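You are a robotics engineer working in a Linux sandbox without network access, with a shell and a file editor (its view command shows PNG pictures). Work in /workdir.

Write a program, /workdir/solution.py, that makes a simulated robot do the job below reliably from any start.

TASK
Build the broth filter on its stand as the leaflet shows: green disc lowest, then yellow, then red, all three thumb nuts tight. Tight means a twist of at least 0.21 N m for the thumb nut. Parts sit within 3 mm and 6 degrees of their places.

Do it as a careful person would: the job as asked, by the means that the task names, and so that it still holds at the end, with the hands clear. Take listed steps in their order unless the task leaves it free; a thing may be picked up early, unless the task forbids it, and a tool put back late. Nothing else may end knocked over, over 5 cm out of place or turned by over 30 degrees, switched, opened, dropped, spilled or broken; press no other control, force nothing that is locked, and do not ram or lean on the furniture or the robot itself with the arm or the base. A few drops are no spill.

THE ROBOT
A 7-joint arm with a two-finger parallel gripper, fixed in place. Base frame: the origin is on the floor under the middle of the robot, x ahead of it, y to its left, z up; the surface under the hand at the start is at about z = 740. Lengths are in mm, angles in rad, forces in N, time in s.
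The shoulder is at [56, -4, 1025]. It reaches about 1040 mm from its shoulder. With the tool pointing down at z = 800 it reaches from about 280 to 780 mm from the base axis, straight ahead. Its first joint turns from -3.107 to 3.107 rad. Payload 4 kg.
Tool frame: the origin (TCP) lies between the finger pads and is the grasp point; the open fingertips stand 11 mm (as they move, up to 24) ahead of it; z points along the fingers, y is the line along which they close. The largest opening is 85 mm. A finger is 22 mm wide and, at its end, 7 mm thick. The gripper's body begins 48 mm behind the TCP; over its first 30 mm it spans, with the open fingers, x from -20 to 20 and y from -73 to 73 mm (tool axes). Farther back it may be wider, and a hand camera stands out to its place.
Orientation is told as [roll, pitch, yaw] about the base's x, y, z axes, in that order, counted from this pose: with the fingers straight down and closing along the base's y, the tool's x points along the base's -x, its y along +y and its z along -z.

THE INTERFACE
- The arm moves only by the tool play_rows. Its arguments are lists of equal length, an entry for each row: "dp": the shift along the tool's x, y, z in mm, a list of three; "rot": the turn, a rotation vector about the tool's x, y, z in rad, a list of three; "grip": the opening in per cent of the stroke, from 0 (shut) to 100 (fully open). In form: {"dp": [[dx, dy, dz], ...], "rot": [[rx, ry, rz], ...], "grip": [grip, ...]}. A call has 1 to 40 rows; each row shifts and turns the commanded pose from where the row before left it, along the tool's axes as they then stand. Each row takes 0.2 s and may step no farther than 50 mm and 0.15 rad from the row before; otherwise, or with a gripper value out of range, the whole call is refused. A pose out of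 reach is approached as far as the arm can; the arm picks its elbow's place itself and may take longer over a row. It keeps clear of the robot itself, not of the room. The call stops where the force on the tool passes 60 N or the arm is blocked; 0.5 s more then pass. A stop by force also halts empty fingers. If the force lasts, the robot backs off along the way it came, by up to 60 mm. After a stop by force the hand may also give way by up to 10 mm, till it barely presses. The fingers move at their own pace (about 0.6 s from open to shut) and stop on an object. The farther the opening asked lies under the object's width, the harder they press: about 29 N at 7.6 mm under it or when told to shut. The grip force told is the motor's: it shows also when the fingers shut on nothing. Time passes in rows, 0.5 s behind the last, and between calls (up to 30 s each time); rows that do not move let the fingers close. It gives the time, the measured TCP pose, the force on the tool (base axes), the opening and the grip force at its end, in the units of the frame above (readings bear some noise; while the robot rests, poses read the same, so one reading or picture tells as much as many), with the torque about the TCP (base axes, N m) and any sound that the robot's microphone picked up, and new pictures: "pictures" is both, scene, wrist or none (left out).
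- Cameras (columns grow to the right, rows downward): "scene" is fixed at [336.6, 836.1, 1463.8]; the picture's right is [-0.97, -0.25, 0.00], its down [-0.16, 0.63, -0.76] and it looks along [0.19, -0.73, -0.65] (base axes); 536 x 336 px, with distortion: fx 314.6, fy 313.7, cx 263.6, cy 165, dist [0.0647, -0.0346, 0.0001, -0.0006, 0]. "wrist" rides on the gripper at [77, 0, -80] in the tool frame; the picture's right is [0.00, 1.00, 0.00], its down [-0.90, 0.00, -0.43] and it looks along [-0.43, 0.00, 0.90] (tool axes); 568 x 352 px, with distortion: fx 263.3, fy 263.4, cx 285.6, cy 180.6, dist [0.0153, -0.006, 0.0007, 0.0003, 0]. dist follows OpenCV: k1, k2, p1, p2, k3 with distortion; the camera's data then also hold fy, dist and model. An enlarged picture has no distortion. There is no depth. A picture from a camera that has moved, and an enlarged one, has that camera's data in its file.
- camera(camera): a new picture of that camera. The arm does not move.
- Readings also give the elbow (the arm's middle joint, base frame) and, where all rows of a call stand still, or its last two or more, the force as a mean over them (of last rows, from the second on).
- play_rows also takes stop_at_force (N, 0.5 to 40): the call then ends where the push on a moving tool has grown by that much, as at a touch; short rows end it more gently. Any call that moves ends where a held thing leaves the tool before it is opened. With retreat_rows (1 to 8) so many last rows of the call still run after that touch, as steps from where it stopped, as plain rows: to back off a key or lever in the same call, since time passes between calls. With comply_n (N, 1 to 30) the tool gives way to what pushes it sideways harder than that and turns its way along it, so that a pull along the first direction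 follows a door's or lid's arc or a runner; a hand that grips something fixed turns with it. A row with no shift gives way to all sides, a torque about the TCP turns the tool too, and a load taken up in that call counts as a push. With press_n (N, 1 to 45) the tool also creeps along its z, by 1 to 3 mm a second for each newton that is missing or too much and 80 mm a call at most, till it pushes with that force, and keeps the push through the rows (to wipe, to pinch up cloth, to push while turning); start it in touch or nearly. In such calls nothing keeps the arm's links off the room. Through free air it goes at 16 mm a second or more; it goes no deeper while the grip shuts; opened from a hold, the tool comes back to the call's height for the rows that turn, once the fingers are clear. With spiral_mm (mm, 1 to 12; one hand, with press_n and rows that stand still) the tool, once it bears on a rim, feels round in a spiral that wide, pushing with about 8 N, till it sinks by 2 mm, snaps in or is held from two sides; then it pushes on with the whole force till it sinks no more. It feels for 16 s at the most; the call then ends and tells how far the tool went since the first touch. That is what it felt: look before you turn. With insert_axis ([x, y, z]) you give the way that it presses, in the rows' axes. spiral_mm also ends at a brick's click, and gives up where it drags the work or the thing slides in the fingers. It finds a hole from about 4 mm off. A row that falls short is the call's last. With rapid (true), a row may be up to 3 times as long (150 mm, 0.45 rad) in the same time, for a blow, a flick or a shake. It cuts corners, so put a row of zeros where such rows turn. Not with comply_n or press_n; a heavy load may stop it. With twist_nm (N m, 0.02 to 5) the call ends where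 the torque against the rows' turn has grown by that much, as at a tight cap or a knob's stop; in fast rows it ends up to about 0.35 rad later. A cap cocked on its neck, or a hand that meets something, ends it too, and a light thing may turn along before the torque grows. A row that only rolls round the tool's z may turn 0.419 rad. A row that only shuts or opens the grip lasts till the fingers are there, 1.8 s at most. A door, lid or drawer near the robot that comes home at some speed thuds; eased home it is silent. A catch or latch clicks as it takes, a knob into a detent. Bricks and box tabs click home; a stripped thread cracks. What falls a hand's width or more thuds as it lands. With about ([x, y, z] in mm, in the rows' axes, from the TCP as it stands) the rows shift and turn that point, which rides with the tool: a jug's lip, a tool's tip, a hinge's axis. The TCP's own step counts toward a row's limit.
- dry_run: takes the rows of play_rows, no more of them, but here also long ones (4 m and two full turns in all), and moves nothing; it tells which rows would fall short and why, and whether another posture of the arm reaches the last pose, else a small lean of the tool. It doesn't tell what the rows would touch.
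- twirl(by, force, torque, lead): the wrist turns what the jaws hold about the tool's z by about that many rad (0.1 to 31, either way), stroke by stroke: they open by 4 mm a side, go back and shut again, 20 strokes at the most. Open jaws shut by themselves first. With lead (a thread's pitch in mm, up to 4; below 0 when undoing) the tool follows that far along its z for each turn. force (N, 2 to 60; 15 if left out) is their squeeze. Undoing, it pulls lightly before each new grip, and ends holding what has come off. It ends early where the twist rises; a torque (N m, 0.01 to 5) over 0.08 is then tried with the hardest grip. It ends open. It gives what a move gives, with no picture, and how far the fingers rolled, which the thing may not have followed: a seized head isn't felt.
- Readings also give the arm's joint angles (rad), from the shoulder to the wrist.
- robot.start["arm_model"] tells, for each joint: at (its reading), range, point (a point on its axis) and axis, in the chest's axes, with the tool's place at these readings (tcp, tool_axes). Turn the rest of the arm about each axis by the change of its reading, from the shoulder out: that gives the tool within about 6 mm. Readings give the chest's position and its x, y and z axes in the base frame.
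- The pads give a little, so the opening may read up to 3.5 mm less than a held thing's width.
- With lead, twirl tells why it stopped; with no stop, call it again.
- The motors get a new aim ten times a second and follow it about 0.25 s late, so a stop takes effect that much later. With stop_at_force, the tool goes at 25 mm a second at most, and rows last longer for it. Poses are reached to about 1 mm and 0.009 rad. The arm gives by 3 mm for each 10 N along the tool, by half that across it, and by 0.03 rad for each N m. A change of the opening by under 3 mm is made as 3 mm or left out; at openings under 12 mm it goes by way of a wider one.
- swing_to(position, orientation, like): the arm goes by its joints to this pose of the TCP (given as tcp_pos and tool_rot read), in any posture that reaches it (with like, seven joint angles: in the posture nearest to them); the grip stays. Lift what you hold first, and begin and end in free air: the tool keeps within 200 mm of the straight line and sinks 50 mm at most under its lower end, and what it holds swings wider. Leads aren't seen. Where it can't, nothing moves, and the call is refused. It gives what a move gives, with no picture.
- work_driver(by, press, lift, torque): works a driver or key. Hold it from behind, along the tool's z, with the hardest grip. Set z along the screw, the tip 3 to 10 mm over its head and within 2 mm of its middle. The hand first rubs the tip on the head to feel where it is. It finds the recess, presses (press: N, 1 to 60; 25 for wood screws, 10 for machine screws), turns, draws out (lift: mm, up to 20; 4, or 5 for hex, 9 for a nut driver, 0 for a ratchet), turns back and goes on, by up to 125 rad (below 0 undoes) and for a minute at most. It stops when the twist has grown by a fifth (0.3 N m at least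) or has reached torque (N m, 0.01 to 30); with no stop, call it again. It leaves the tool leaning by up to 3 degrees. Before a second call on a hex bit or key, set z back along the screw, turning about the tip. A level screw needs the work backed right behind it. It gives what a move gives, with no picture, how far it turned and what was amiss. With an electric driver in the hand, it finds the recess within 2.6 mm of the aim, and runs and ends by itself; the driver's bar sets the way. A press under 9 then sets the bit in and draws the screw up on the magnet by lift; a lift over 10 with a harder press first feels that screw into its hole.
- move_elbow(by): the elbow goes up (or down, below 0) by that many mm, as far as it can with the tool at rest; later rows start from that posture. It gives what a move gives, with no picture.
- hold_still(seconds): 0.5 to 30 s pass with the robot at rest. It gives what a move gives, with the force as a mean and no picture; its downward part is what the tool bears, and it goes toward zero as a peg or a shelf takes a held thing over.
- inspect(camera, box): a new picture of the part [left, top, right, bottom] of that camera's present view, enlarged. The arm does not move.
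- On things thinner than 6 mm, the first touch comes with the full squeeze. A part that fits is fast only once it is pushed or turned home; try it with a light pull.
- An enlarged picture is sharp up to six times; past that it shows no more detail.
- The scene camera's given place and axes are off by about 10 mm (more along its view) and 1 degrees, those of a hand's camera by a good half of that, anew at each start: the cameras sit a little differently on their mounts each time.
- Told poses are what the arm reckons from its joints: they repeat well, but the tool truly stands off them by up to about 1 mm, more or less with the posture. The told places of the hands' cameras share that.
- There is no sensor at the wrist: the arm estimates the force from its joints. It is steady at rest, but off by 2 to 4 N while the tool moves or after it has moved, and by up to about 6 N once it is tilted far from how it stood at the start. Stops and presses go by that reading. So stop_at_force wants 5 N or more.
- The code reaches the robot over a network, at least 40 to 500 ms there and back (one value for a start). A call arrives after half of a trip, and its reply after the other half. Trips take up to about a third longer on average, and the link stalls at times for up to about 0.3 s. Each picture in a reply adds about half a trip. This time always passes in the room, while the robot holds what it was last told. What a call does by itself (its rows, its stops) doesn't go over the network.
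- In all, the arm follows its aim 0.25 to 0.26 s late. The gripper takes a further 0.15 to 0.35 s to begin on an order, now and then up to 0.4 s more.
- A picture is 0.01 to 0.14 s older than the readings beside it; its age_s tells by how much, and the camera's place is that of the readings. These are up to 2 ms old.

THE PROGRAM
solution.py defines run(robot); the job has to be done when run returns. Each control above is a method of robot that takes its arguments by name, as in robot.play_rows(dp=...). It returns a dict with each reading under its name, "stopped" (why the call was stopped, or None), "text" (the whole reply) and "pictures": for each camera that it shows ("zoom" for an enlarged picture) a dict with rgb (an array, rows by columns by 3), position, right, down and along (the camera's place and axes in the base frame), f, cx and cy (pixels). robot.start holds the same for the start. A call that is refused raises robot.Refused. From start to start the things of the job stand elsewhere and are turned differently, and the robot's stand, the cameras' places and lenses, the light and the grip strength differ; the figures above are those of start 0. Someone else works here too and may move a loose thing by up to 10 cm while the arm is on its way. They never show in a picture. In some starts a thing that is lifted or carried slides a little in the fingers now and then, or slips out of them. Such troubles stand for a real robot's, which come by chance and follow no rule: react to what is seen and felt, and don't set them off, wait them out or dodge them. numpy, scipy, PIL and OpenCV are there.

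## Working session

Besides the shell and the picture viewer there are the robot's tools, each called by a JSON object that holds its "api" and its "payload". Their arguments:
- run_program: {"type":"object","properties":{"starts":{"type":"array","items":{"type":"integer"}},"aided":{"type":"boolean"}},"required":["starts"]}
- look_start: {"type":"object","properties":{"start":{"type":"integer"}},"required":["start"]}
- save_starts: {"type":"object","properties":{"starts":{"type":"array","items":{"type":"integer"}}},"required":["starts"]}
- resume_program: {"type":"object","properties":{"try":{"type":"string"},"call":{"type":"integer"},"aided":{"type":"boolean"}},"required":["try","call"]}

Start 0 reads:
time_s: 0.0
tcp_pos: [361.3, -286.9, 1071.5]
tool_rot: [0.002, 0.003, 0.002]
contact_force: [0.0, 0.0, 0.0]
wrist_torque: [0.0, 0.0, 0.0]
finger_gap: 85.1
grasp_force: 0.1
joint angles: [-0.733, 0.255, 0.042, 1.478, -0.01, 1.412, -2.365]
elbow: [136.1, -74.9, 1432.0]
chest position: [0.0, 0.1, 1024.9]
chest axes: [[1.0, -0.0002, 0.0], [0.0002, 1.0, 0.0], [0.0, 0.0, 1.0]]
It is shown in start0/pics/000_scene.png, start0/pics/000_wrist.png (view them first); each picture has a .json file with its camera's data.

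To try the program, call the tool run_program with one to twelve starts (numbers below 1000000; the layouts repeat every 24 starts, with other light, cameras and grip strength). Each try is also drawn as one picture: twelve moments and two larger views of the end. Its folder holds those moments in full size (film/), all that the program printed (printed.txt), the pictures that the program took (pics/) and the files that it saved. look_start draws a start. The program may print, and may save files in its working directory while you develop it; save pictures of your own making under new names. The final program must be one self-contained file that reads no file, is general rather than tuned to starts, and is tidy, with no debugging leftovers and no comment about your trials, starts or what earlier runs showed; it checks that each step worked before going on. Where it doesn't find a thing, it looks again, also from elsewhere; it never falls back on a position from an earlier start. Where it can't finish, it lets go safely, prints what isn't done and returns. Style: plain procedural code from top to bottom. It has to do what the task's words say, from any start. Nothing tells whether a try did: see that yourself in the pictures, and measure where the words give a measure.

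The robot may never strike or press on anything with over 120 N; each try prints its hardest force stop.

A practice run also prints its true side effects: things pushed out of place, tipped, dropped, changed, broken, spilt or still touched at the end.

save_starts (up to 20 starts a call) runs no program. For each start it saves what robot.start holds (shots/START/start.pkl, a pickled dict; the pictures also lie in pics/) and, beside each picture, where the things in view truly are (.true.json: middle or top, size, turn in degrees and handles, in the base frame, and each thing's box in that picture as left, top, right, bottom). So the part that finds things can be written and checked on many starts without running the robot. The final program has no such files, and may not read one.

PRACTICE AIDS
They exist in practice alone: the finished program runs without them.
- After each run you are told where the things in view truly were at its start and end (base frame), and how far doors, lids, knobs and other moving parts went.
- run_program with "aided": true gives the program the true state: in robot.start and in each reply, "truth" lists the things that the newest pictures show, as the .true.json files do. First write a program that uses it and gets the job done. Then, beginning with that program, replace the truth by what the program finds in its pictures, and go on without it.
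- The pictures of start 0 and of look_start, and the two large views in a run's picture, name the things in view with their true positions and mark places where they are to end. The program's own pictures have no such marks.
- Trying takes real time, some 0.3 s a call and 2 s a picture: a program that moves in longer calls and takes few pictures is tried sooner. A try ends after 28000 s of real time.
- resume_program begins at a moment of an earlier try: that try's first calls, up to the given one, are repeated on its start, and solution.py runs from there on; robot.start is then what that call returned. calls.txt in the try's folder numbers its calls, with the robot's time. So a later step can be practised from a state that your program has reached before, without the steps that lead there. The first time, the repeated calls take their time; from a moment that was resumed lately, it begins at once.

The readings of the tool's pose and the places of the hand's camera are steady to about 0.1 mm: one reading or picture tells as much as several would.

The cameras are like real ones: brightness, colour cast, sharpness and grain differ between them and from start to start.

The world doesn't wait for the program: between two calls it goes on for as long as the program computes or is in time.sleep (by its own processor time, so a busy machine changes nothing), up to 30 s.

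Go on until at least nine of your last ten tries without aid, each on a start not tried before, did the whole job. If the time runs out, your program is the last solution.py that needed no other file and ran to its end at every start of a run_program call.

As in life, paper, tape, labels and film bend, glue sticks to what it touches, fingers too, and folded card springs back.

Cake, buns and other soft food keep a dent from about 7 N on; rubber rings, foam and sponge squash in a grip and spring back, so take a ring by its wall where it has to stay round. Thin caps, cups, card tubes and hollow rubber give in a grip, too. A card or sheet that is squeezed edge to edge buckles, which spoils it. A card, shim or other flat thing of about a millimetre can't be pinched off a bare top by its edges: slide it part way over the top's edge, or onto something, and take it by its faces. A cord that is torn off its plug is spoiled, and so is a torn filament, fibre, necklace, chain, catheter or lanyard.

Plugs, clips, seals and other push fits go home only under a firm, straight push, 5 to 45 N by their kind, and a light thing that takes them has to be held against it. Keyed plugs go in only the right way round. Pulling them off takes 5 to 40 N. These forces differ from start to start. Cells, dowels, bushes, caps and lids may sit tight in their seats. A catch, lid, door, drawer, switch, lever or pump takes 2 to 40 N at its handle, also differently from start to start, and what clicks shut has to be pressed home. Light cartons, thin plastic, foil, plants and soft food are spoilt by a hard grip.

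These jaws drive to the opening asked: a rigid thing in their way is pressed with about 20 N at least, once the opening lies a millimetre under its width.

```bash
cd /workdir; ls -laR . | head -50; cat start0/pics/*.json
```

```text
.:
total 16
drwxr-xr-x  4 agent agent 4096 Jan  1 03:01 .
drwxr-xr-x 22 root  root  4096 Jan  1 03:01 ..
drwxr-xr-x  2 agent agent 4096 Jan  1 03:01 pics
drwxr-xr-x  3 agent agent 4096 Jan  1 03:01 start0

./pics:
total 8
drwxr-xr-x 2 agent agent 4096 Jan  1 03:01 .
drwxr-xr-x 4 agent agent 4096 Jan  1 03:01 ..

./start0:
total 12
drwxr-xr-x 3 agent agent 4096 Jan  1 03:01 .
drwxr-xr-x 4 agent agent 4096 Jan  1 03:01 ..
drwxr-xr-x 2 agent agent 4096 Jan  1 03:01 pics

./start0/pics:
total 576
drwxr-xr-x 2 agent agent   4096 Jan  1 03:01 .
drwxr-xr-x 3 agent agent   4096 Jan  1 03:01 ..
-rw-r--r-- 1 agent agent    276 Jan  1  1970 000_scene.json
-rw-r--r-- 1 agent agent 281209 Jan  1  1970 000_scene.png
-rw-r--r-- 1 agent agent    272 Jan  1  1970 000_wrist.json
-rw-r--r-- 1 agent agent 286983 Jan  1  1970 000_wrist.png
{"position": [336.6, 836.1, 1463.8], "right": [-0.9678, -0.2516, 0.0], "down": [-0.1643, 0.6321, -0.7573], "along": [0.1905, -0.7329, -0.6531], "f": 314.6, "cx": 263.6, "cy": 165.0, "fy": 313.7, "dist": [0.0647, -0.0346, 0.0001, -0.0006, 0], "model": "radial", "age_s": 0.105}{"position": [285.2, -287.4, 1150.9], "right": [-0.0015, 1.0, -0.0003], "down": [0.9038, 0.0015, 0.4281], "along": [0.4281, 0.0004, -0.9038], "f": 263.3, "cx": 285.6, "cy": 180.6, "fy": 263.4, "dist": [0.0153, -0.006, 0.0007, 0.0003, 0], "model": "radial", "age_s": 0.105}
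```

View /workdir/start0/pics/000_scene.png

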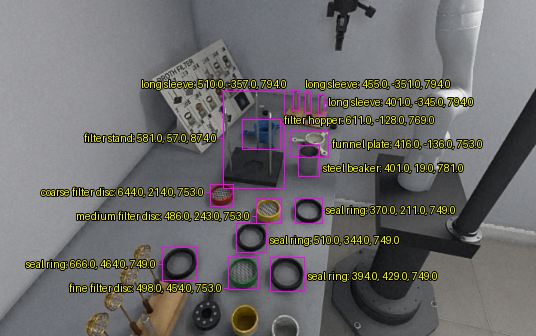

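View /workdir/start0/pics/000_wrist.png

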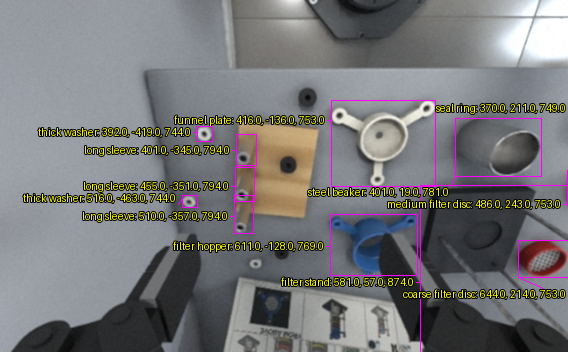

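{"api": "save_starts", "payload": {"starts": [0,1,2,3,4,5,6,7,8,9,10,11,12,13,14,15,16,17,18,19]}}

```text
shots/0: start.pkl, pics/000_scene.true.json, pics/000_wrist.true.json
shots/1: start.pkl, pics/000_scene.true.json, pics/000_wrist.true.json
shots/2: start.pkl, pics/000_scene.true.json, pics/000_wrist.true.json
shots/3: start.pkl, pics/000_scene.true.json, pics/000_wrist.true.json
shots/4: start.pkl, pics/000_scene.true.json, pics/000_wrist.true.json
shots/5: start.pkl, pics/000_scene.true.json, pics/000_wrist.true.json
shots/6: start.pkl, pics/000_scene.true.json, pics/000_wrist.true.json
shots/7: start.pkl, pics/000_scene.true.json, pics/000_wrist.true.json
shots/8: start.pkl, pics/000_scene.true.json, pics/000_wrist.true.json
shots/9: start.pkl, pics/000_scene.true.json, pics/000_wrist.true.json
shots/10: start.pkl, pics/000_scene.true.json, pics/000_wrist.true.json
shots/11: start.pkl, pics/000_scene.true.json, pics/000_wrist.true.json
shots/12: start.pkl, pics/000_scene.true.json, pics/000_wrist.true.json
shots/13: start.pkl, pics/000_scene.true.json, pics/000_wrist.true.json
shots/14: start.pkl, pics/000_scene.true.json, pics/000_wrist.true.json
shots/15: start.pkl, pics/000_scene.true.json, pics/000_wrist.true.json
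shots/16: start.pkl, pics/000_scene.true.json, pics/000_wrist.true.json
shots/17: start.pkl, pics/000_scene.true.json, pics/000_wrist.true.json
shots/18: start.pkl, pics/000_scene.true.json, pics/000_wrist.true.json
shots/19: start.pkl, pics/000_scene.true.json, pics/000_wrist.true.json
```

{"api": "save_starts", "payload": {"starts": [20,21,22,23]}}

```text
shots/20: start.pkl, pics/000_scene.true.json, pics/000_wrist.true.json
shots/21: start.pkl, pics/000_scene.true.json, pics/000_wrist.true.json
shots/22: start.pkl, pics/000_scene.true.json, pics/000_wrist.true.json
shots/23: start.pkl, pics/000_scene.true.json, pics/000_wrist.true.json
```

```bash
cd /workdir; ls -R shots | head -30; cat shots/0/pics/*.true.json; nproc; free -g; python -c "import cv2,scipy,numpy,sys;print(cv2.__version__,scipy.__version__,numpy.__version__,sys.version)"; pip list 2>/dev/null
```

```text
shots:
0
1
10
11
12
13
14
15
16
17
18
19
2
20
21
22
23
3
4
5
6
7
8
9

shots/0:
pics
start.pkl

{"time_s": 0.0, "things": [{"name": "filter stand", "centre": [581.0, 57.0, 874.0], "size": [180.0, 160.0, 268.0], "yaw": -178.0, "tilt": 0, "foot_top_z": [740.0, 1008.0], "box": [223, 91, 284, 188]}, {"name": "steel beaker", "centre": [401.0, 19.0, 781.0], "size": [64.0, 64.0, 82.0], "yaw": 17.0, "tilt": 0, "foot_top_z": [740.0, 822.0], "box": [298, 145, 319, 176]}, {"name": "funnel plate", "centre": [416.0, -136.0, 753.0], "size": [154.0, 137.0, 26.0], "yaw": -86.0, "tilt": 0, "foot_top_z": [740.0, 766.0], "box": [291, 131, 328, 157]}, {"name": "seal ring", "centre": [370.0, 211.0, 749.0], "size": [83.0, 83.0, 18.0], "yaw": 172.0, "tilt": 0, "foot_top_z": [740.0, 758.0], "box": [295, 198, 322, 223]}, {"name": "fine filter disc", "centre": [498.0, 454.0, 753.0], "size": [72.0, 72.0, 26.0], "yaw": -90.0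, "tilt": 0, "foot_top_z": [740.0, 766.0], "box": [228, 257, 258, 289]}, {"name": "seal ring", "centre": [510.0, 344.0, 749.0], "size": [83.0, 83.0, 18.0], "yaw": -98.0, "tilt": 0, "foot_top_z": [740.0, 758.0], "box": [236, 223, 266, 252]}, {"name": "medium filter disc", "centre": [486.0, 243.0, 753.0], "size": [72.0, 72.0, 26.0], "yaw": -90.0, "tilt": 0, "foot_top_z": [740.0, 766.0], "box": [256, 199, 281, 223]}, {"name": "seal ring", "centre": [394.0, 429.0, 749.0], "size": [83.0, 83.0, 18.0], "yaw": -101.0, "tilt": 0, "foot_top_z": [740.0, 758.0], "box": [270, 257, 304, 291]}, {"name": "coarse filter disc", "centre": [644.0, 214.0, 753.0], "size": [72.0, 72.0, 26.0], "yaw": -175.0, "tilt": 0, "foot_top_z": [740.0, 766.0], "box": [210, 184, 233, 206]}, {"name": "seal ring", "centre": [666.0, 464.0, 749.0], "size": [83.0, 83.0, 18.0], "yaw": -105.0, "tilt": 0, "foot_top_z": [740.0, 758.0], "box": [162, 247, 197, 280]}, {"name": "filter hopper", "centre": [611.0, -128.0, 769.0], "size": [154.0, 137.0, 58.0], "yaw": -87.0, "tilt": 0, "foot_top_z": [740.0, 798.0], "box": [242, 119, 280, 149]}, {"name": "long sleeve", "centre": [401.0, -345.0, 794.0], "size": [18.0, 18.0, 85.0], "yaw": -96.0, "tilt": 0, "foot_top_z": [752.0, 837.0], "box": [318, 94, 324, 114]}, {"name": "thick washer", "centre": [516.0, -463.0, 744.0], "size": [22.0, 22.0, 8.0], "yaw": 78.0, "tilt": 0, "foot_top_z": [740.0, 748.0]}, {"name": "long sleeve", "centre": [455.0, -351.0, 794.0], "size": [18.0, 18.0, 85.0], "yaw": -96.0, "tilt": 0, "foot_top_z": [752.0, 837.0], "box": [305, 92, 311, 112]}, {"name": "thick washer", "centre": [392.0, -419.0, 744.0], "size": [22.0, 22.0, 8.0], "yaw": -171.0, "tilt": 0, "foot_top_z": [740.0, 748.0]}, {"name": "long sleeve", "centre": [510.0, -357.0, 794.0], "size": [18.0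, 18.0, 85.0], "yaw": -96.0, "tilt": 0, "foot_top_z": [752.0, 837.0], "box": [293, 90, 299, 110]}]}{"time_s": 0.0, "things": [{"name": "filter stand", "centre": [581.0, 57.0, 874.0], "size": [180.0, 160.0, 268.0], "yaw": -178.0, "tilt": 0, "foot_top_z": [740.0, 1008.0], "box": [420, 185, 582, 356]}, {"name": "steel beaker", "centre": [401.0, 19.0, 781.0], "size": [64.0, 64.0, 82.0], "yaw": 17.0, "tilt": 0, "foot_top_z": [740.0, 822.0], "box": [455, 118, 541, 176]}, {"name": "funnel plate", "centre": [416.0, -136.0, 753.0], "size": [154.0, 137.0, 26.0], "yaw": -86.0, "tilt": 0, "foot_top_z": [740.0, 766.0], "box": [331, 100, 435, 186]}, {"name": "seal ring", "centre": [370.0, 211.0, 749.0], "size": [83.0, 83.0, 18.0], "yaw": 172.0, "tilt": 0, "foot_top_z": [740.0, 758.0], "box": [575, 111, 582, 141]}, {"name": "fine filter disc", "centre": [498.0, 454.0, 753.0], "size": [72.0, 72.0, 26.0], "yaw": -90.0, "tilt": 0, "foot_top_z": [740.0, 766.0]}, {"name": "seal ring", "centre": [510.0, 344.0, 749.0], "size": [83.0, 83.0, 18.0], "yaw": -98.0, "tilt": 0, "foot_top_z": [740.0, 758.0]}, {"name": "medium filter disc", "centre": [486.0, 243.0, 753.0], "size": [72.0, 72.0, 26.0], "yaw": -90.0, "tilt": 0, "foot_top_z": [740.0, 766.0], "box": [567, 170, 582, 205]}, {"name": "seal ring", "centre": [394.0, 429.0, 749.0], "size": [83.0, 83.0, 18.0], "yaw": -101.0, "tilt": 0, "foot_top_z": [740.0, 758.0]}, {"name": "coarse filter disc", "centre": [644.0, 214.0, 753.0], "size": [72.0, 72.0, 26.0], "yaw": -175.0, "tilt": 0, "foot_top_z": [740.0, 766.0], "box": [518, 240, 568, 277]}, {"name": "seal ring", "centre": [666.0, 464.0, 749.0], "size": [83.0, 83.0, 18.0], "yaw": -105.0, "tilt": 0, "foot_top_z": [740.0, 758.0]}, {"name": "filter hopper", "centre": [611.0, -128.0, 769.0], "size": [154.0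, 137.0, 58.0], "yaw": -87.0, "tilt": 0, "foot_top_z": [740.0, 798.0], "box": [330, 214, 417, 275]}, {"name": "long sleeve", "centre": [401.0, -345.0, 794.0], "size": [18.0, 18.0, 85.0], "yaw": -96.0, "tilt": 0, "foot_top_z": [752.0, 837.0], "box": [236, 134, 256, 165]}, {"name": "thick washer", "centre": [516.0, -463.0, 744.0], "size": [22.0, 22.0, 8.0], "yaw": 78.0, "tilt": 0, "foot_top_z": [740.0, 748.0], "box": [182, 195, 197, 207]}, {"name": "long sleeve", "centre": [455.0, -351.0, 794.0], "size": [18.0, 18.0, 85.0], "yaw": -96.0, "tilt": 0, "foot_top_z": [752.0, 837.0], "box": [235, 167, 254, 201]}, {"name": "thick washer", "centre": [392.0, -419.0, 744.0], "size": [22.0, 22.0, 8.0], "yaw": -171.0, "tilt": 0, "foot_top_z": [740.0, 748.0], "box": [197, 126, 212, 141]}, {"name": "long sleeve", "centre": [510.0, -357.0, 794.0], "size": [18.0, 18.0, 85.0], "yaw": -96.0, "tilt": 0, "foot_top_z": [752.0, 837.0], "box": [234, 195, 253, 233]}]}2
               total        used        free      shared  buff/cache   available
Mem:               3           0           3           0           0           3
Swap:              0           0           0
4.12.0 1.16.1 2.3.5 3.13.15 (main, Aug  5 2026, 12:25:43) [GCC 15.3.0]
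```

```bash
cd /workdir; python -c "
import pickle
s=pickle.load(open('shots/0/start.pkl','rb'))
for k,v in s.items():
    if k=='pictures':
        for c,p in v.items(): print(c,{a:(b.shape if hasattr(b,'shape') and b.ndim>1 else b) for a,b in p.items()})
    else: print(k,repr(v))
"
ls shots/0/pics
python -c "
import json
for s in range(24):
    seen={}
    for c in ['scene','wrist']:
        t=json.load(open(f'shots/{s}/pics/000_{c}.true.json'))
        for o in t['things']: seen[(o['name'],tuple(o['centre']))]=o
    print('---',s)
    print('; '.join(f\"{o['name']} {[int(x) for x in o['centre']]} y{int(o['yaw'])}\"+(f\" t{o['tilt']}\" if o['tilt'] else '') for k,o in sorted(seen.items())))
"
```

```text
stopped None
text 'time_s: 0.0\ntcp_pos: [361.3, -286.9, 1071.5]\ntool_rot: [0.002, 0.003, 0.002]\ncontact_force: [0.0, 0.0, 0.0]\nwrist_torque: [0.0, 0.0, 0.0]\nfinger_gap: 85.1\ngrasp_force: 0.1\njoint angles: [-0.733, 0.255, 0.042, 1.478, -0.01, 1.412, -2.365]\nelbow: [136.1, -74.9, 1432.0]\nchest position: [0.0, 0.1, 1024.9]\nchest axes: [[1.0, -0.0002, 0.0], [0.0002, 1.0, 0.0], [0.0, 0.0, 1.0]]'
time_s 0.0
tcp_pos [361.3, -286.9, 1071.5]
tool_rot [0.002, 0.003, 0.002]
contact_force [0.0, 0.0, 0.0]
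wrist_torque [0.0, 0.0, 0.0]
finger_gap 85.1
grasp_force 0.1
joint angles [-0.733, 0.255, 0.042, 1.478, -0.01, 1.412, -2.365]
elbow [136.1, -74.9, 1432.0]
chest position [0.0, 0.1, 1024.9]
chest axes [[1.0, -0.0002, 0.0], [0.0002, 1.0, 0.0], [0.0, 0.0, 1.0]]
scene {'position': array([ 336.6,  836.1, 1463.8]), 'right': array([-0.9678, -0.2516,  0.    ]), 'down': array([-0.1643,  0.6321, -0.7573]), 'along': array([ 0.1905, -0.7329, -0.6531]), 'f': 314.6, 'cx': 263.6, 'cy': 165.0, 'fy': 313.7, 'dist': array([ 0.0647, -0.0346,  0.0001, -0.0006,  0.    ]), 'model': 'radial', 'age_s': 0.105, 'rgb': (336, 536, 3)}
wrist {'position': array([ 285.2, -287.4, 1150.9]), 'right': array([-1.5e-03,  1.0e+00, -3.0e-04]), 'down': array([0.9038, 0.0015, 0.4281]), 'along': array([ 4.281e-01,  4.000e-04, -9.038e-01]), 'f': 263.3, 'cx': 285.6, 'cy': 180.6, 'fy': 263.4, 'dist': array([ 0.0153, -0.006 ,  0.0007,  0.0003,  0.    ]), 'model': 'radial', 'age_s': 0.105, 'rgb': (352, 568, 3)}
arm_model {'at': [-0.73269, 0.25552, 0.04119, 1.47777, -0.01012, 1.4118, -2.36527], 'range': [[-3.05433, 3.05433], [-2.19911, 2.19911], [-3.05433, 3.05433], [0.03491, 2.53073], [-3.05433, 3.05433], [-2.04204, 2.04204], [-3.05433, 3.05433]], 'point': [[60.0, 0.0, -128.4], [56.4, -4.0, 0.0], [91.7, -44.3, 203.5], [135.7, -75.3, 407.0], [287.2, -214.6, 373.3], [362.0, -287.5, 356.2], [361.7, -287.1, 188.7]], 'axis': [[0.0, 0.0, 1.0], [0.6689, 0.7434, 0.0], [-0.1879, 0.1691, -0.9675], [0.6979, 0.7161, -0.0104], [-0.7056, 0.69, 0.1616], [0.6991, 0.715, -0.0005], [0.0027, -0.002, 1.0]], 'slides': [False, False, False, False, False, False, False], 'tcp': [361.3, -286.8, 46.7], 'tool_axes': [[-1.0, -0.0022, 0.0027], [-0.0022, 1.0, 0.002], [-0.0027, 0.002, -1.0]]}
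000_scene.json
000_scene.png
000_scene.true.json
000_wrist.json
000_wrist.png
000_wrist.true.json
--- 0
coarse filter disc [644, 214, 753] y-175; filter hopper [611, -128, 769] y-87; filter stand [581, 57, 874] y-178; fine filter disc [498, 454, 753] y-90; funnel plate [416, -136, 753] y-86; long sleeve [401, -345, 794] y-96; long sleeve [455, -351, 794] y-96; long sleeve [510, -357, 794] y-96; medium filter disc [486, 243, 753] y-90; seal ring [370, 211, 749] y172; seal ring [394, 429, 749] y-101; seal ring [510, 344, 749] y-98; seal ring [666, 464, 749] y-105; steel beaker [401, 19, 781] y17; thick washer [392, -419, 744] y-171; thick washer [516, -463, 744] y78
--- 1
coarse filter disc [394, 731, 753] y-160; filter hopper [581, 248, 769] y-48; filter stand [389, 371, 874] y-42; fine filter disc [120, 572, 753] y69; funnel plate [431, 84, 753] y-147; long sleeve [613, -36, 794] y-44; long sleeve [652, 4, 794] y-44; long sleeve [690, 44, 794] y-44; medium filter disc [88, 426, 753] y124; seal ring [-13, 511, 749] y-47; seal ring [236, 477, 749] y165; seal ring [253, 293, 749] y122; seal ring [479, 533, 749] y51; steel beaker [338, 533, 781] y-44; thick washer [543, 388, 744] y177; thick washer [768, 78, 744] y153
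--- 2
coarse filter disc [203, 414, 753] y-163; filter hopper [600, 321, 769] y-44; filter stand [409, 392, 874] y-45; fine filter disc [102, 673, 753] y-45; funnel plate [468, 192, 753] y-45; long sleeve [631, 61, 794] y-44; long sleeve [669, 100, 794] y-44; long sleeve [708, 140, 794] y-44; medium filter disc [130, 538, 753] y-92; seal ring [11, 594, 749] y-30; seal ring [305, 507, 749] y140; seal ring [308, 748, 749] y166; seal ring [318, 262, 749] y86; steel beaker [363, 614, 781] y92; thick washer [710, 18, 744] y132; thick washer [849, 155, 744] y96
--- 3
coarse filter disc [289, 392, 753] y-38; filter hopper [602, 207, 769] y-42; filter stand [423, 314, 874] y-46; fine filter disc [137, 567, 753] y-45; funnel plate [478, 96, 753] y-42; long sleeve [669, -56, 794] y-45; long sleeve [708, -17, 794] y-45; long sleeve [747, 22, 794] y-45; medium filter disc [217, 291, 753] y43; seal ring [74, 468, 749] y40; seal ring [226, 502, 749] y74; seal ring [303, 214, 749] y-45; seal ring [330, 639, 749] y169; steel beaker [393, 521, 781] y103; thick washer [543, -38, 744] y28; thick washer [733, 165, 744] y38
--- 4
coarse filter disc [293, 412, 753] y-52; filter hopper [615, 214, 769] y-49; filter stand [387, 256, 874] y-142; fine filter disc [160, 583, 753] y-135; funnel plate [504, 87, 753] y-45; long sleeve [671, -39, 794] y-46; long sleeve [710, 0, 794] y-46; long sleeve [749, 38, 794] y-46; medium filter disc [113, 401, 753] y-56; seal ring [35, 482, 749] y-37; seal ring [196, 310, 749] y123; seal ring [228, 510, 749] y-53; seal ring [371, 658, 749] y172; steel beaker [421, 442, 781] y57; thick washer [347, 105, 744] y99; thick washer [551, -48, 744] y-176
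--- 5
coarse filter disc [258, 290, 753] y164; filter hopper [555, 293, 769] y-49; filter stand [297, 470, 874] y131; fine filter disc [88, 637, 753] y-44; funnel plate [370, 150, 753] y-176; long sleeve [581, 22, 794] y-49; long sleeve [623, 59, 794] y-49; long sleeve [664, 95, 794] y-49; medium filter disc [84, 460, 753] y-159; seal ring [5, 577, 749] y-137; seal ring [159, 564, 749] y-50; seal ring [165, 381, 749] y-43; seal ring [191, 748, 749] y143; steel beaker [355, 656, 781] y29; thick washer [667, 171, 744] y-147; thick washer [825, 162, 744] y-97
--- 6
coarse filter disc [160, 496, 753] y52; filter hopper [525, 331, 769] y-46; filter stand [324, 415, 874] y-45; fine filter disc [70, 691, 753] y-39; funnel plate [397, 195, 753] y-43; long sleeve [538, 52, 794] y-46; long sleeve [578, 90, 794] y-46; long sleeve [618, 128, 794] y-46; medium filter disc [372, 575, 753] y-164; seal ring [-71, 594, 749] y-42; seal ring [191, 281, 749] y112; seal ring [235, 607, 749] y-66; seal ring [308, 709, 749] y48; steel beaker [43, 430, 781] y-48; thick washer [668, 110, 744] y128; thick washer [741, 173, 744] y-27
--- 7
coarse filter disc [392, 246, 753] y145; filter hopper [665, 243, 769] y-46; filter stand [504, 369, 874] y-118; fine filter disc [196, 611, 753] y-45; funnel plate [545, 114, 753] y45; long sleeve [692, -18, 794] y-49; long sleeve [733, 18, 794] y-49; long sleeve [775, 54, 794] y-49; medium filter disc [316, 430, 753] y154; seal ring [71, 506, 749] y-48; seal ring [181, 381, 749] y49; seal ring [239, 515, 749] y-50; seal ring [319, 631, 749] y51; steel beaker [479, 577, 781] y135; thick washer [566, -21, 744] y167; thick washer [697, 81, 756] y-39
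--- 8
coarse filter disc [496, 578, 753] y91; filter hopper [594, 253, 769] y-41; filter stand [415, 357, 874] y-54; fine filter disc [125, 617, 753] y-48; funnel plate [468, 122, 753] y-45; long sleeve [635, -11, 794] y-49; long sleeve [676, 24, 794] y-49; long sleeve [718, 60, 794] y-49; medium filter disc [93, 457, 753] y142; seal ring [25, 541, 749] y-37; seal ring [184, 528, 749] y-45; seal ring [323, 203, 749] y176; seal ring [439, 696, 749] y-74; steel beaker [228, 430, 781] y-113; thick washer [627, -92, 744] y-27; thick washer [740, 191, 744] y116
--- 9
coarse filter disc [495, 402, 753] y80; filter hopper [619, 220, 769] y-40; filter stand [400, 274, 874] y135; fine filter disc [154, 572, 753] y-50; funnel plate [515, 90, 753] y-46; long sleeve [675, -35, 794] y-44; long sleeve [713, 4, 794] y-44; long sleeve [751, 44, 794] y-44; medium filter disc [142, 404, 753] y71; seal ring [43, 502, 749] y-51; seal ring [205, 308, 749] y-39; seal ring [288, 444, 749] y-74; seal ring [344, 699, 749] y101; steel beaker [454, 544, 781] y96; thick washer [578, -50, 744] y-169; thick washer [843, 46, 744] y-139
--- 10
coarse filter disc [295, 419, 753] y-127; filter hopper [601, 213, 769] y-50; filter stand [443, 341, 874] y-46; fine filter disc [142, 558, 753] y-42; funnel plate [486, 91, 753] y-41; long sleeve [683, -17, 794] y-46; long sleeve [723, 21, 794] y-46; long sleeve [762, 59, 794] y-46; medium filter disc [125, 405, 753] y-65; seal ring [34, 473, 749] y-46; seal ring [216, 488, 749] y-45; seal ring [261, 263, 749] y-90; seal ring [293, 657, 749] y45; steel beaker [329, 534, 781] y160; thick washer [516, -36, 744] y-48; thick washer [644, -86, 744] y165
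--- 11
coarse filter disc [255, 268, 753] y-145; filter hopper [669, 195, 769] y-43; filter stand [489, 293, 874] y-39; fine filter disc [254, 609, 753] y-49; funnel plate [510, 21, 753] y-48; long sleeve [690, -118, 794] y-50; long sleeve [732, -83, 794] y-50; long sleeve [774, -47, 794] y-50; medium filter disc [181, 349, 753] y-47; seal ring [109, 454, 749] y-39; seal ring [328, 405, 749] y-41; seal ring [381, 143, 749] y-31; seal ring [427, 580, 749] y-180; steel beaker [564, 465, 781] y-64; thick washer [621, 82, 744] y-51; thick washer [636, -107, 751] y-33 t61
--- 12
coarse filter disc [501, -12, 753] y-174; filter hopper [524, -389, 769] y-165; filter stand [530, -176, 874] y77; fine filter disc [475, 193, 753] y-102; funnel plate [345, -401, 753] y-92; long sleeve [383, -613, 794] y-90; long sleeve [438, -613, 794] y-90; long sleeve [493, -613, 794] y-90; medium filter disc [336, 66, 753] y145; seal ring [334, -163, 749] y-173; seal ring [370, 221, 749] y-83; seal ring [448, 92, 749] y-90; seal ring [724, -38, 749] y85; steel beaker [374, -262, 781] y178; thick washer [341, -664, 744] y-75; thick washer [594, -541, 744] y7
--- 13
coarse filter disc [417, 674, 753] y149; filter hopper [577, 256, 769] y-147; filter stand [381, 331, 874] y-45; fine filter disc [379, 536, 753] y-46; funnel plate [477, 109, 753] y-47; long sleeve [634, -21, 794] y-45; long sleeve [672, 18, 794] y-45; long sleeve [711, 57, 794] y-45; medium filter disc [103, 420, 753] y-53; seal ring [17, 521, 749] y-154; seal ring [174, 501, 749] y-33; seal ring [261, 242, 749] y-140; seal ring [310, 617, 749] y-60; steel beaker [247, 413, 781] y149; thick washer [365, 80, 744] y42; thick washer [572, -28, 744] y-108 t180
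--- 14
coarse filter disc [229, 314, 753] y-165; filter hopper [531, 303, 769] y-45; filter stand [376, 410, 874] y41; fine filter disc [61, 621, 753] y-30; funnel plate [414, 159, 753] y-165; long sleeve [623, 10, 794] y-44; long sleeve [662, 49, 794] y-44; long sleeve [700, 89, 794] y-44; medium filter disc [36, 463, 753] y-42; seal ring [-42, 554, 749] y124; seal ring [185, 427, 749] y-132; seal ring [259, 534, 749] y-79; seal ring [308, 718, 749] y-130; steel beaker [398, 641, 781] y110; thick washer [312, 246, 744] y-177; thick washer [777, 171, 744] y-146
--- 15
coarse filter disc [289, 322, 753] y54; filter hopper [591, 318, 769] y-44; filter stand [418, 442, 874] y-38; fine filter disc [84, 641, 753] y-37; funnel plate [462, 190, 753] y44; long sleeve [634, 50, 794] y-45; long sleeve [672, 89, 794] y-45; long sleeve [711, 128, 794] y-45; medium filter disc [102, 513, 753] y-46; seal ring [-4, 581, 749] y-54; seal ring [184, 414, 749] y149; seal ring [248, 564, 749] y-24; seal ring [277, 743, 749] y119; steel beaker [393, 687, 781] y-148; thick washer [624, 185, 756] y-85; thick washer [799, 118, 744] y8
--- 16
coarse filter disc [293, 216, 753] y-138; filter hopper [576, 233, 769] y-42; filter stand [409, 347, 874] y48; fine filter disc [150, 567, 753] y-50; funnel plate [446, 128, 753] y-46; long sleeve [642, -41, 794] y-34; long sleeve [673, 4, 794] y-34; long sleeve [703, 50, 794] y-34; medium filter disc [97, 423, 753] y-61; seal ring [25, 517, 749] y-39; seal ring [217, 380, 749] y24; seal ring [244, 732, 749] y-48; seal ring [293, 486, 749] y-85; steel beaker [366, 587, 781] y26; thick washer [529, -46, 744] y27; thick washer [788, -1, 744] y-92
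--- 17
coarse filter disc [298, 18, 753] y-91; filter hopper [537, -354, 769] y-76; filter stand [486, -94, 874] y-91; fine filter disc [472, 230, 753] y153; funnel plate [338, -337, 753] y165; long sleeve [385, -568, 794] y-89; long sleeve [440, -567, 794] y-89; long sleeve [494, -567, 794] y-89; medium filter disc [330, 128, 753] y90; seal ring [316, 262, 749] y-99; seal ring [325, -93, 749] y-171; seal ring [455, 89, 749] y155; seal ring [595, 208, 749] y-118; steel beaker [653, -12, 781] y1; thick washer [369, -172, 744] y169; thick washer [408, -456, 751] y166 t61
--- 18
coarse filter disc [312, 273, 753] y146; filter hopper [566, 289, 769] y-55; filter stand [318, 495, 874] y137; fine filter disc [85, 637, 753] y-38; funnel plate [422, 168, 753] y-39; long sleeve [598, 14, 794] y-45; long sleeve [637, 53, 794] y-45; long sleeve [676, 92, 794] y-45; medium filter disc [108, 433, 753] y-50; seal ring [4, 494, 749] y128; seal ring [142, 544, 749] y-36; seal ring [225, 360, 749] y-117; seal ring [310, 705, 749] y-141; steel beaker [428, 662, 781] y52; thick washer [565, 45, 756] y-78; thick washer [678, 5, 744] y-179
--- 19
coarse filter disc [259, 363, 753] y169; filter hopper [671, 252, 769] y-37; filter stand [498, 346, 874] y-131; fine filter disc [290, 614, 753] y-130; funnel plate [552, 131, 753] y-45; long sleeve [704, -21, 794] y-45; long sleeve [743, 18, 794] y-45; long sleeve [782, 57, 794] y-45; medium filter disc [190, 461, 753] y-26; seal ring [116, 572, 749] y-61; seal ring [356, 223, 749] y77; seal ring [360, 495, 749] y156; seal ring [496, 637, 749] y-131; steel beaker [383, 716, 781] y116; thick washer [750, 92, 756] y-66; thick washer [827, 171, 744] y83
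--- 20
coarse filter disc [336, 544, 753] y138; filter hopper [632, 278, 769] y-43; filter stand [430, 381, 874] y-45; fine filter disc [226, 622, 753] y45; funnel plate [451, 126, 753] y62; long sleeve [669, 14, 794] y-45; long sleeve [708, 53, 794] y-45; long sleeve [747, 92, 794] y-45; medium filter disc [153, 487, 753] y-76; seal ring [52, 573, 749] y-15; seal ring [234, 370, 749] y128; seal ring [309, 262, 749] y79; seal ring [321, 715, 749] y-145; steel beaker [498, 576, 781] y90; thick washer [589, -6, 744] y41; thick washer [664, -89, 744] y-166
--- 21
coarse filter disc [408, 164, 753] y113; filter hopper [641, 9, 769] y-91; filter stand [577, 208, 874] y-90; fine filter disc [547, 583, 753] y-152; funnel plate [479, 2, 753] y-89; long sleeve [483, -211, 794] y-89; long sleeve [538, -210, 794] y-89; long sleeve [593, -209, 794] y-89; medium filter disc [428, 502, 753] y-98; seal ring [418, 634, 749] y-90; seal ring [431, 372, 749] y-30; seal ring [615, 397, 749] y-14; seal ring [716, 553, 749] y-65; steel beaker [740, 382, 781] y2; thick washer [692, -124, 744] y150; thick washer [696, 121, 744] y110
--- 22
coarse filter disc [338, 383, 753] y-36; filter hopper [644, 179, 769] y-40; filter stand [459, 288, 874] y-44; fine filter disc [266, 591, 753] y-24; funnel plate [527, 50, 753] y138; long sleeve [720, -75, 794] y-45; long sleeve [759, -35, 794] y-45; long sleeve [798, 4, 794] y-45; medium filter disc [192, 330, 753] y133; seal ring [124, 496, 749] y-159; seal ring [246, 437, 749] y-139; seal ring [288, 239, 749] y-129; seal ring [382, 503, 749] y-117; steel beaker [553, 459, 781] y138; thick washer [565, -86, 744] y169; thick washer [667, -176, 744] y67
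--- 23
coarse filter disc [337, 190, 753] y171; filter hopper [676, 173, 769] y-47; filter stand [465, 275, 874] y-45; fine filter disc [208, 486, 753] y65; funnel plate [542, 49, 753] y-58; long sleeve [704, -92, 794] y-45; long sleeve [743, -53, 794] y-45; long sleeve [782, -14, 794] y-45; medium filter disc [173, 356, 753] y-131; seal ring [91, 439, 749] y-57; seal ring [234, 272, 749] y-42; seal ring [320, 605, 749] y74; seal ring [396, 496, 749] y-44; steel beaker [540, 410, 781] y119; thick washer [641, -136, 744] y-98; thick washer [737, -8, 756] y-166
```

```bash
cd /workdir; python -c "
import pickle,numpy as np,cv2
for c,name in [('scene','ms'),('wrist','mw')]:
  for part in range(2):
    ims=[pickle.load(open(f'shots/{s}/start.pkl','rb'))['pictures'][c]['rgb'] for s in range(part*12,part*12+12)]
    print([i.shape for i in ims][:3])
    ims=[cv2.resize(i,(536,336)) for i in ims]
    m=np.vstack([np.hstack(ims[i*3:i*3+3]) for i in range(4)])
    cv2.imwrite(f'/tmp/{name}{part}.png',m[...,::-1])
"
```

```text
[(336, 536, 3), (336, 536, 3), (336, 536, 3)]
[(336, 536, 3), (336, 536, 3), (336, 536, 3)]
[(352, 568, 3), (352, 568, 3), (352, 568, 3)]
[(352, 568, 3), (352, 568, 3), (352, 568, 3)]
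```

View /tmp/ms0.png

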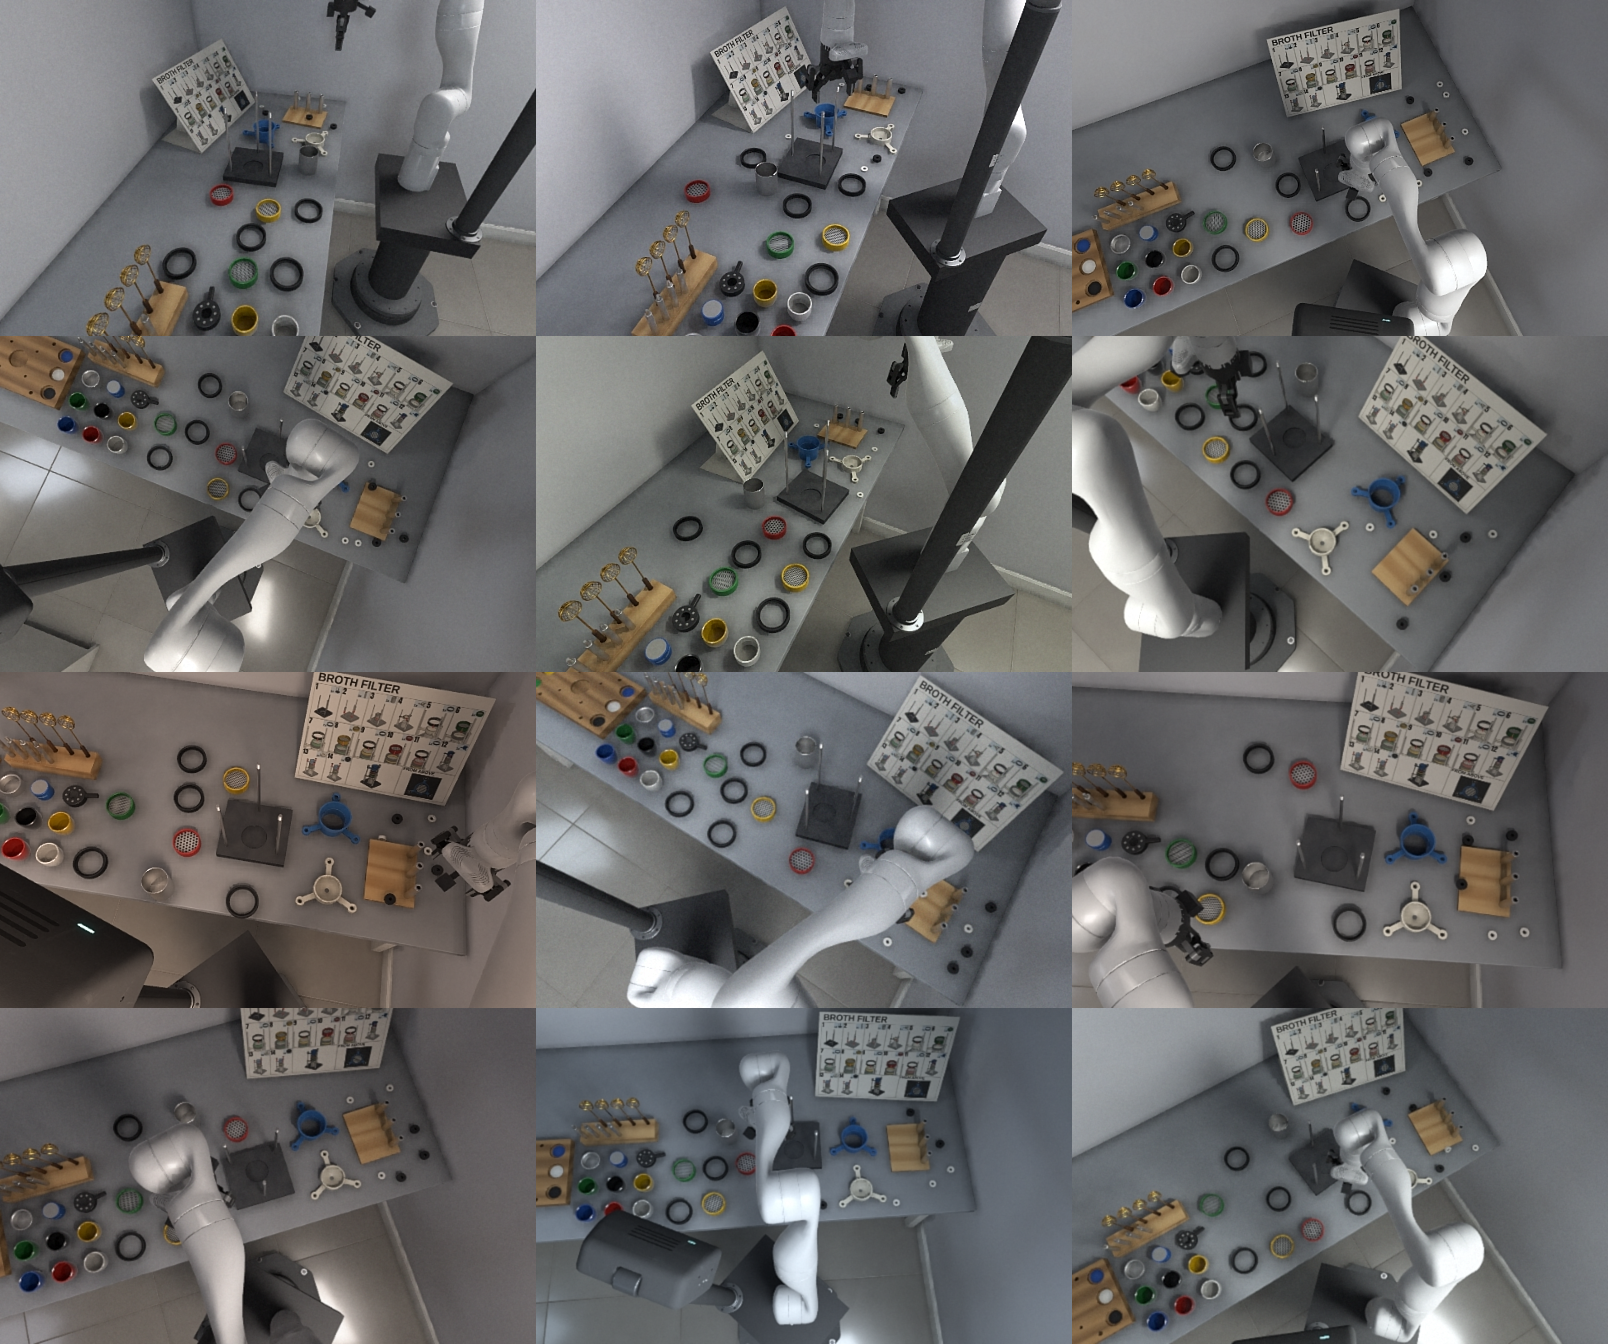

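View /tmp/mw0.png

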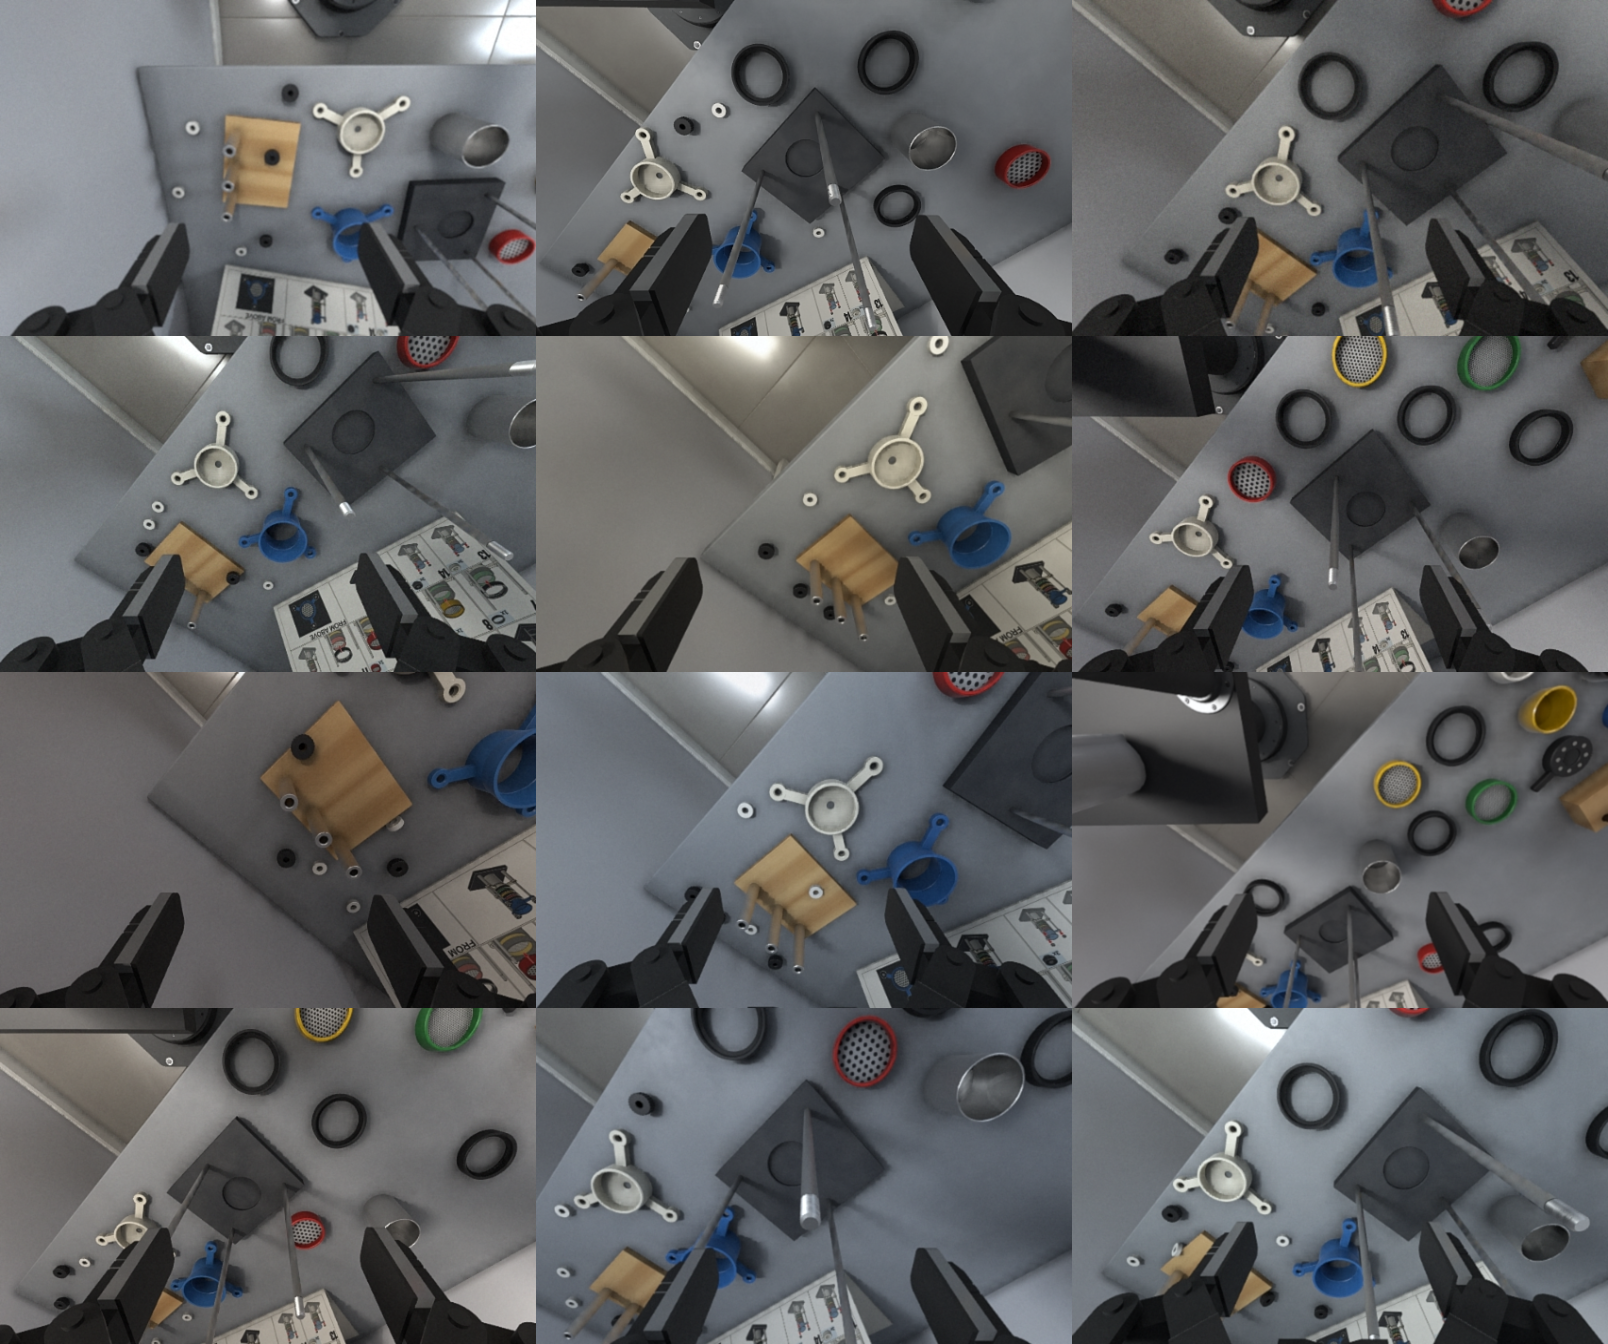

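```bash
cd /workdir; cat > solution.py <<'EOF'
import numpy as np, cv2, json
from scipy.spatial.transform import Rotation as Rot
R0=np.diag([-1.,1,-1])
def Rof(r): return Rot.from_euler('xyz',r).as_matrix()@R0
def move(robot,st,p,R,g=100,**kw):
    p0=np.array(st['tcp_pos']);Ra=Rof(st['tool_rot'])
    rv=Rot.from_matrix(Ra.T@R).as_rotvec()
    n=int(max(1,np.ceil(np.linalg.norm(p-p0)/40),np.ceil(np.linalg.norm(rv)/0.13)))
    dp=[];Rc=Ra
    for i in range(n):
        dp.append((Rc.T@(p-p0)/n).tolist());Rc=Rc@Rot.from_rotvec(rv/n).as_matrix()
    return robot.play_rows(dp=dp,rot=[(rv/n).tolist()]*n,grip=[g]*n,**kw)
def run(robot):
    st=robot.start
    print(json.dumps(st.get('truth'),default=str))
    for box in ([295,0,400,70],[390,0,495,70],[290,50,395,120],[385,60,490,135]):
        r=robot.inspect(camera='scene',box=box)
        print(r['text'],{k:(v.shape if k=='rgb' else v) for k,v in r['pictures']['zoom'].items()})
    st=move(robot,st,np.array([520,300,1150.]),Rof([0,0,0.78]),pictures='both')
    print(st['text'])
    st=move(robot,st,np.array([560,360,1120.]),Rof([0,-0.35,0.78]),pictures='both')
    print(st['text'])
    for y in (0,100,200):
      for x in (90,220,350):
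        robot.inspect(camera='wrist',box=[x,y,x+150,y+110])
EOF
```

```text
(no output)
```

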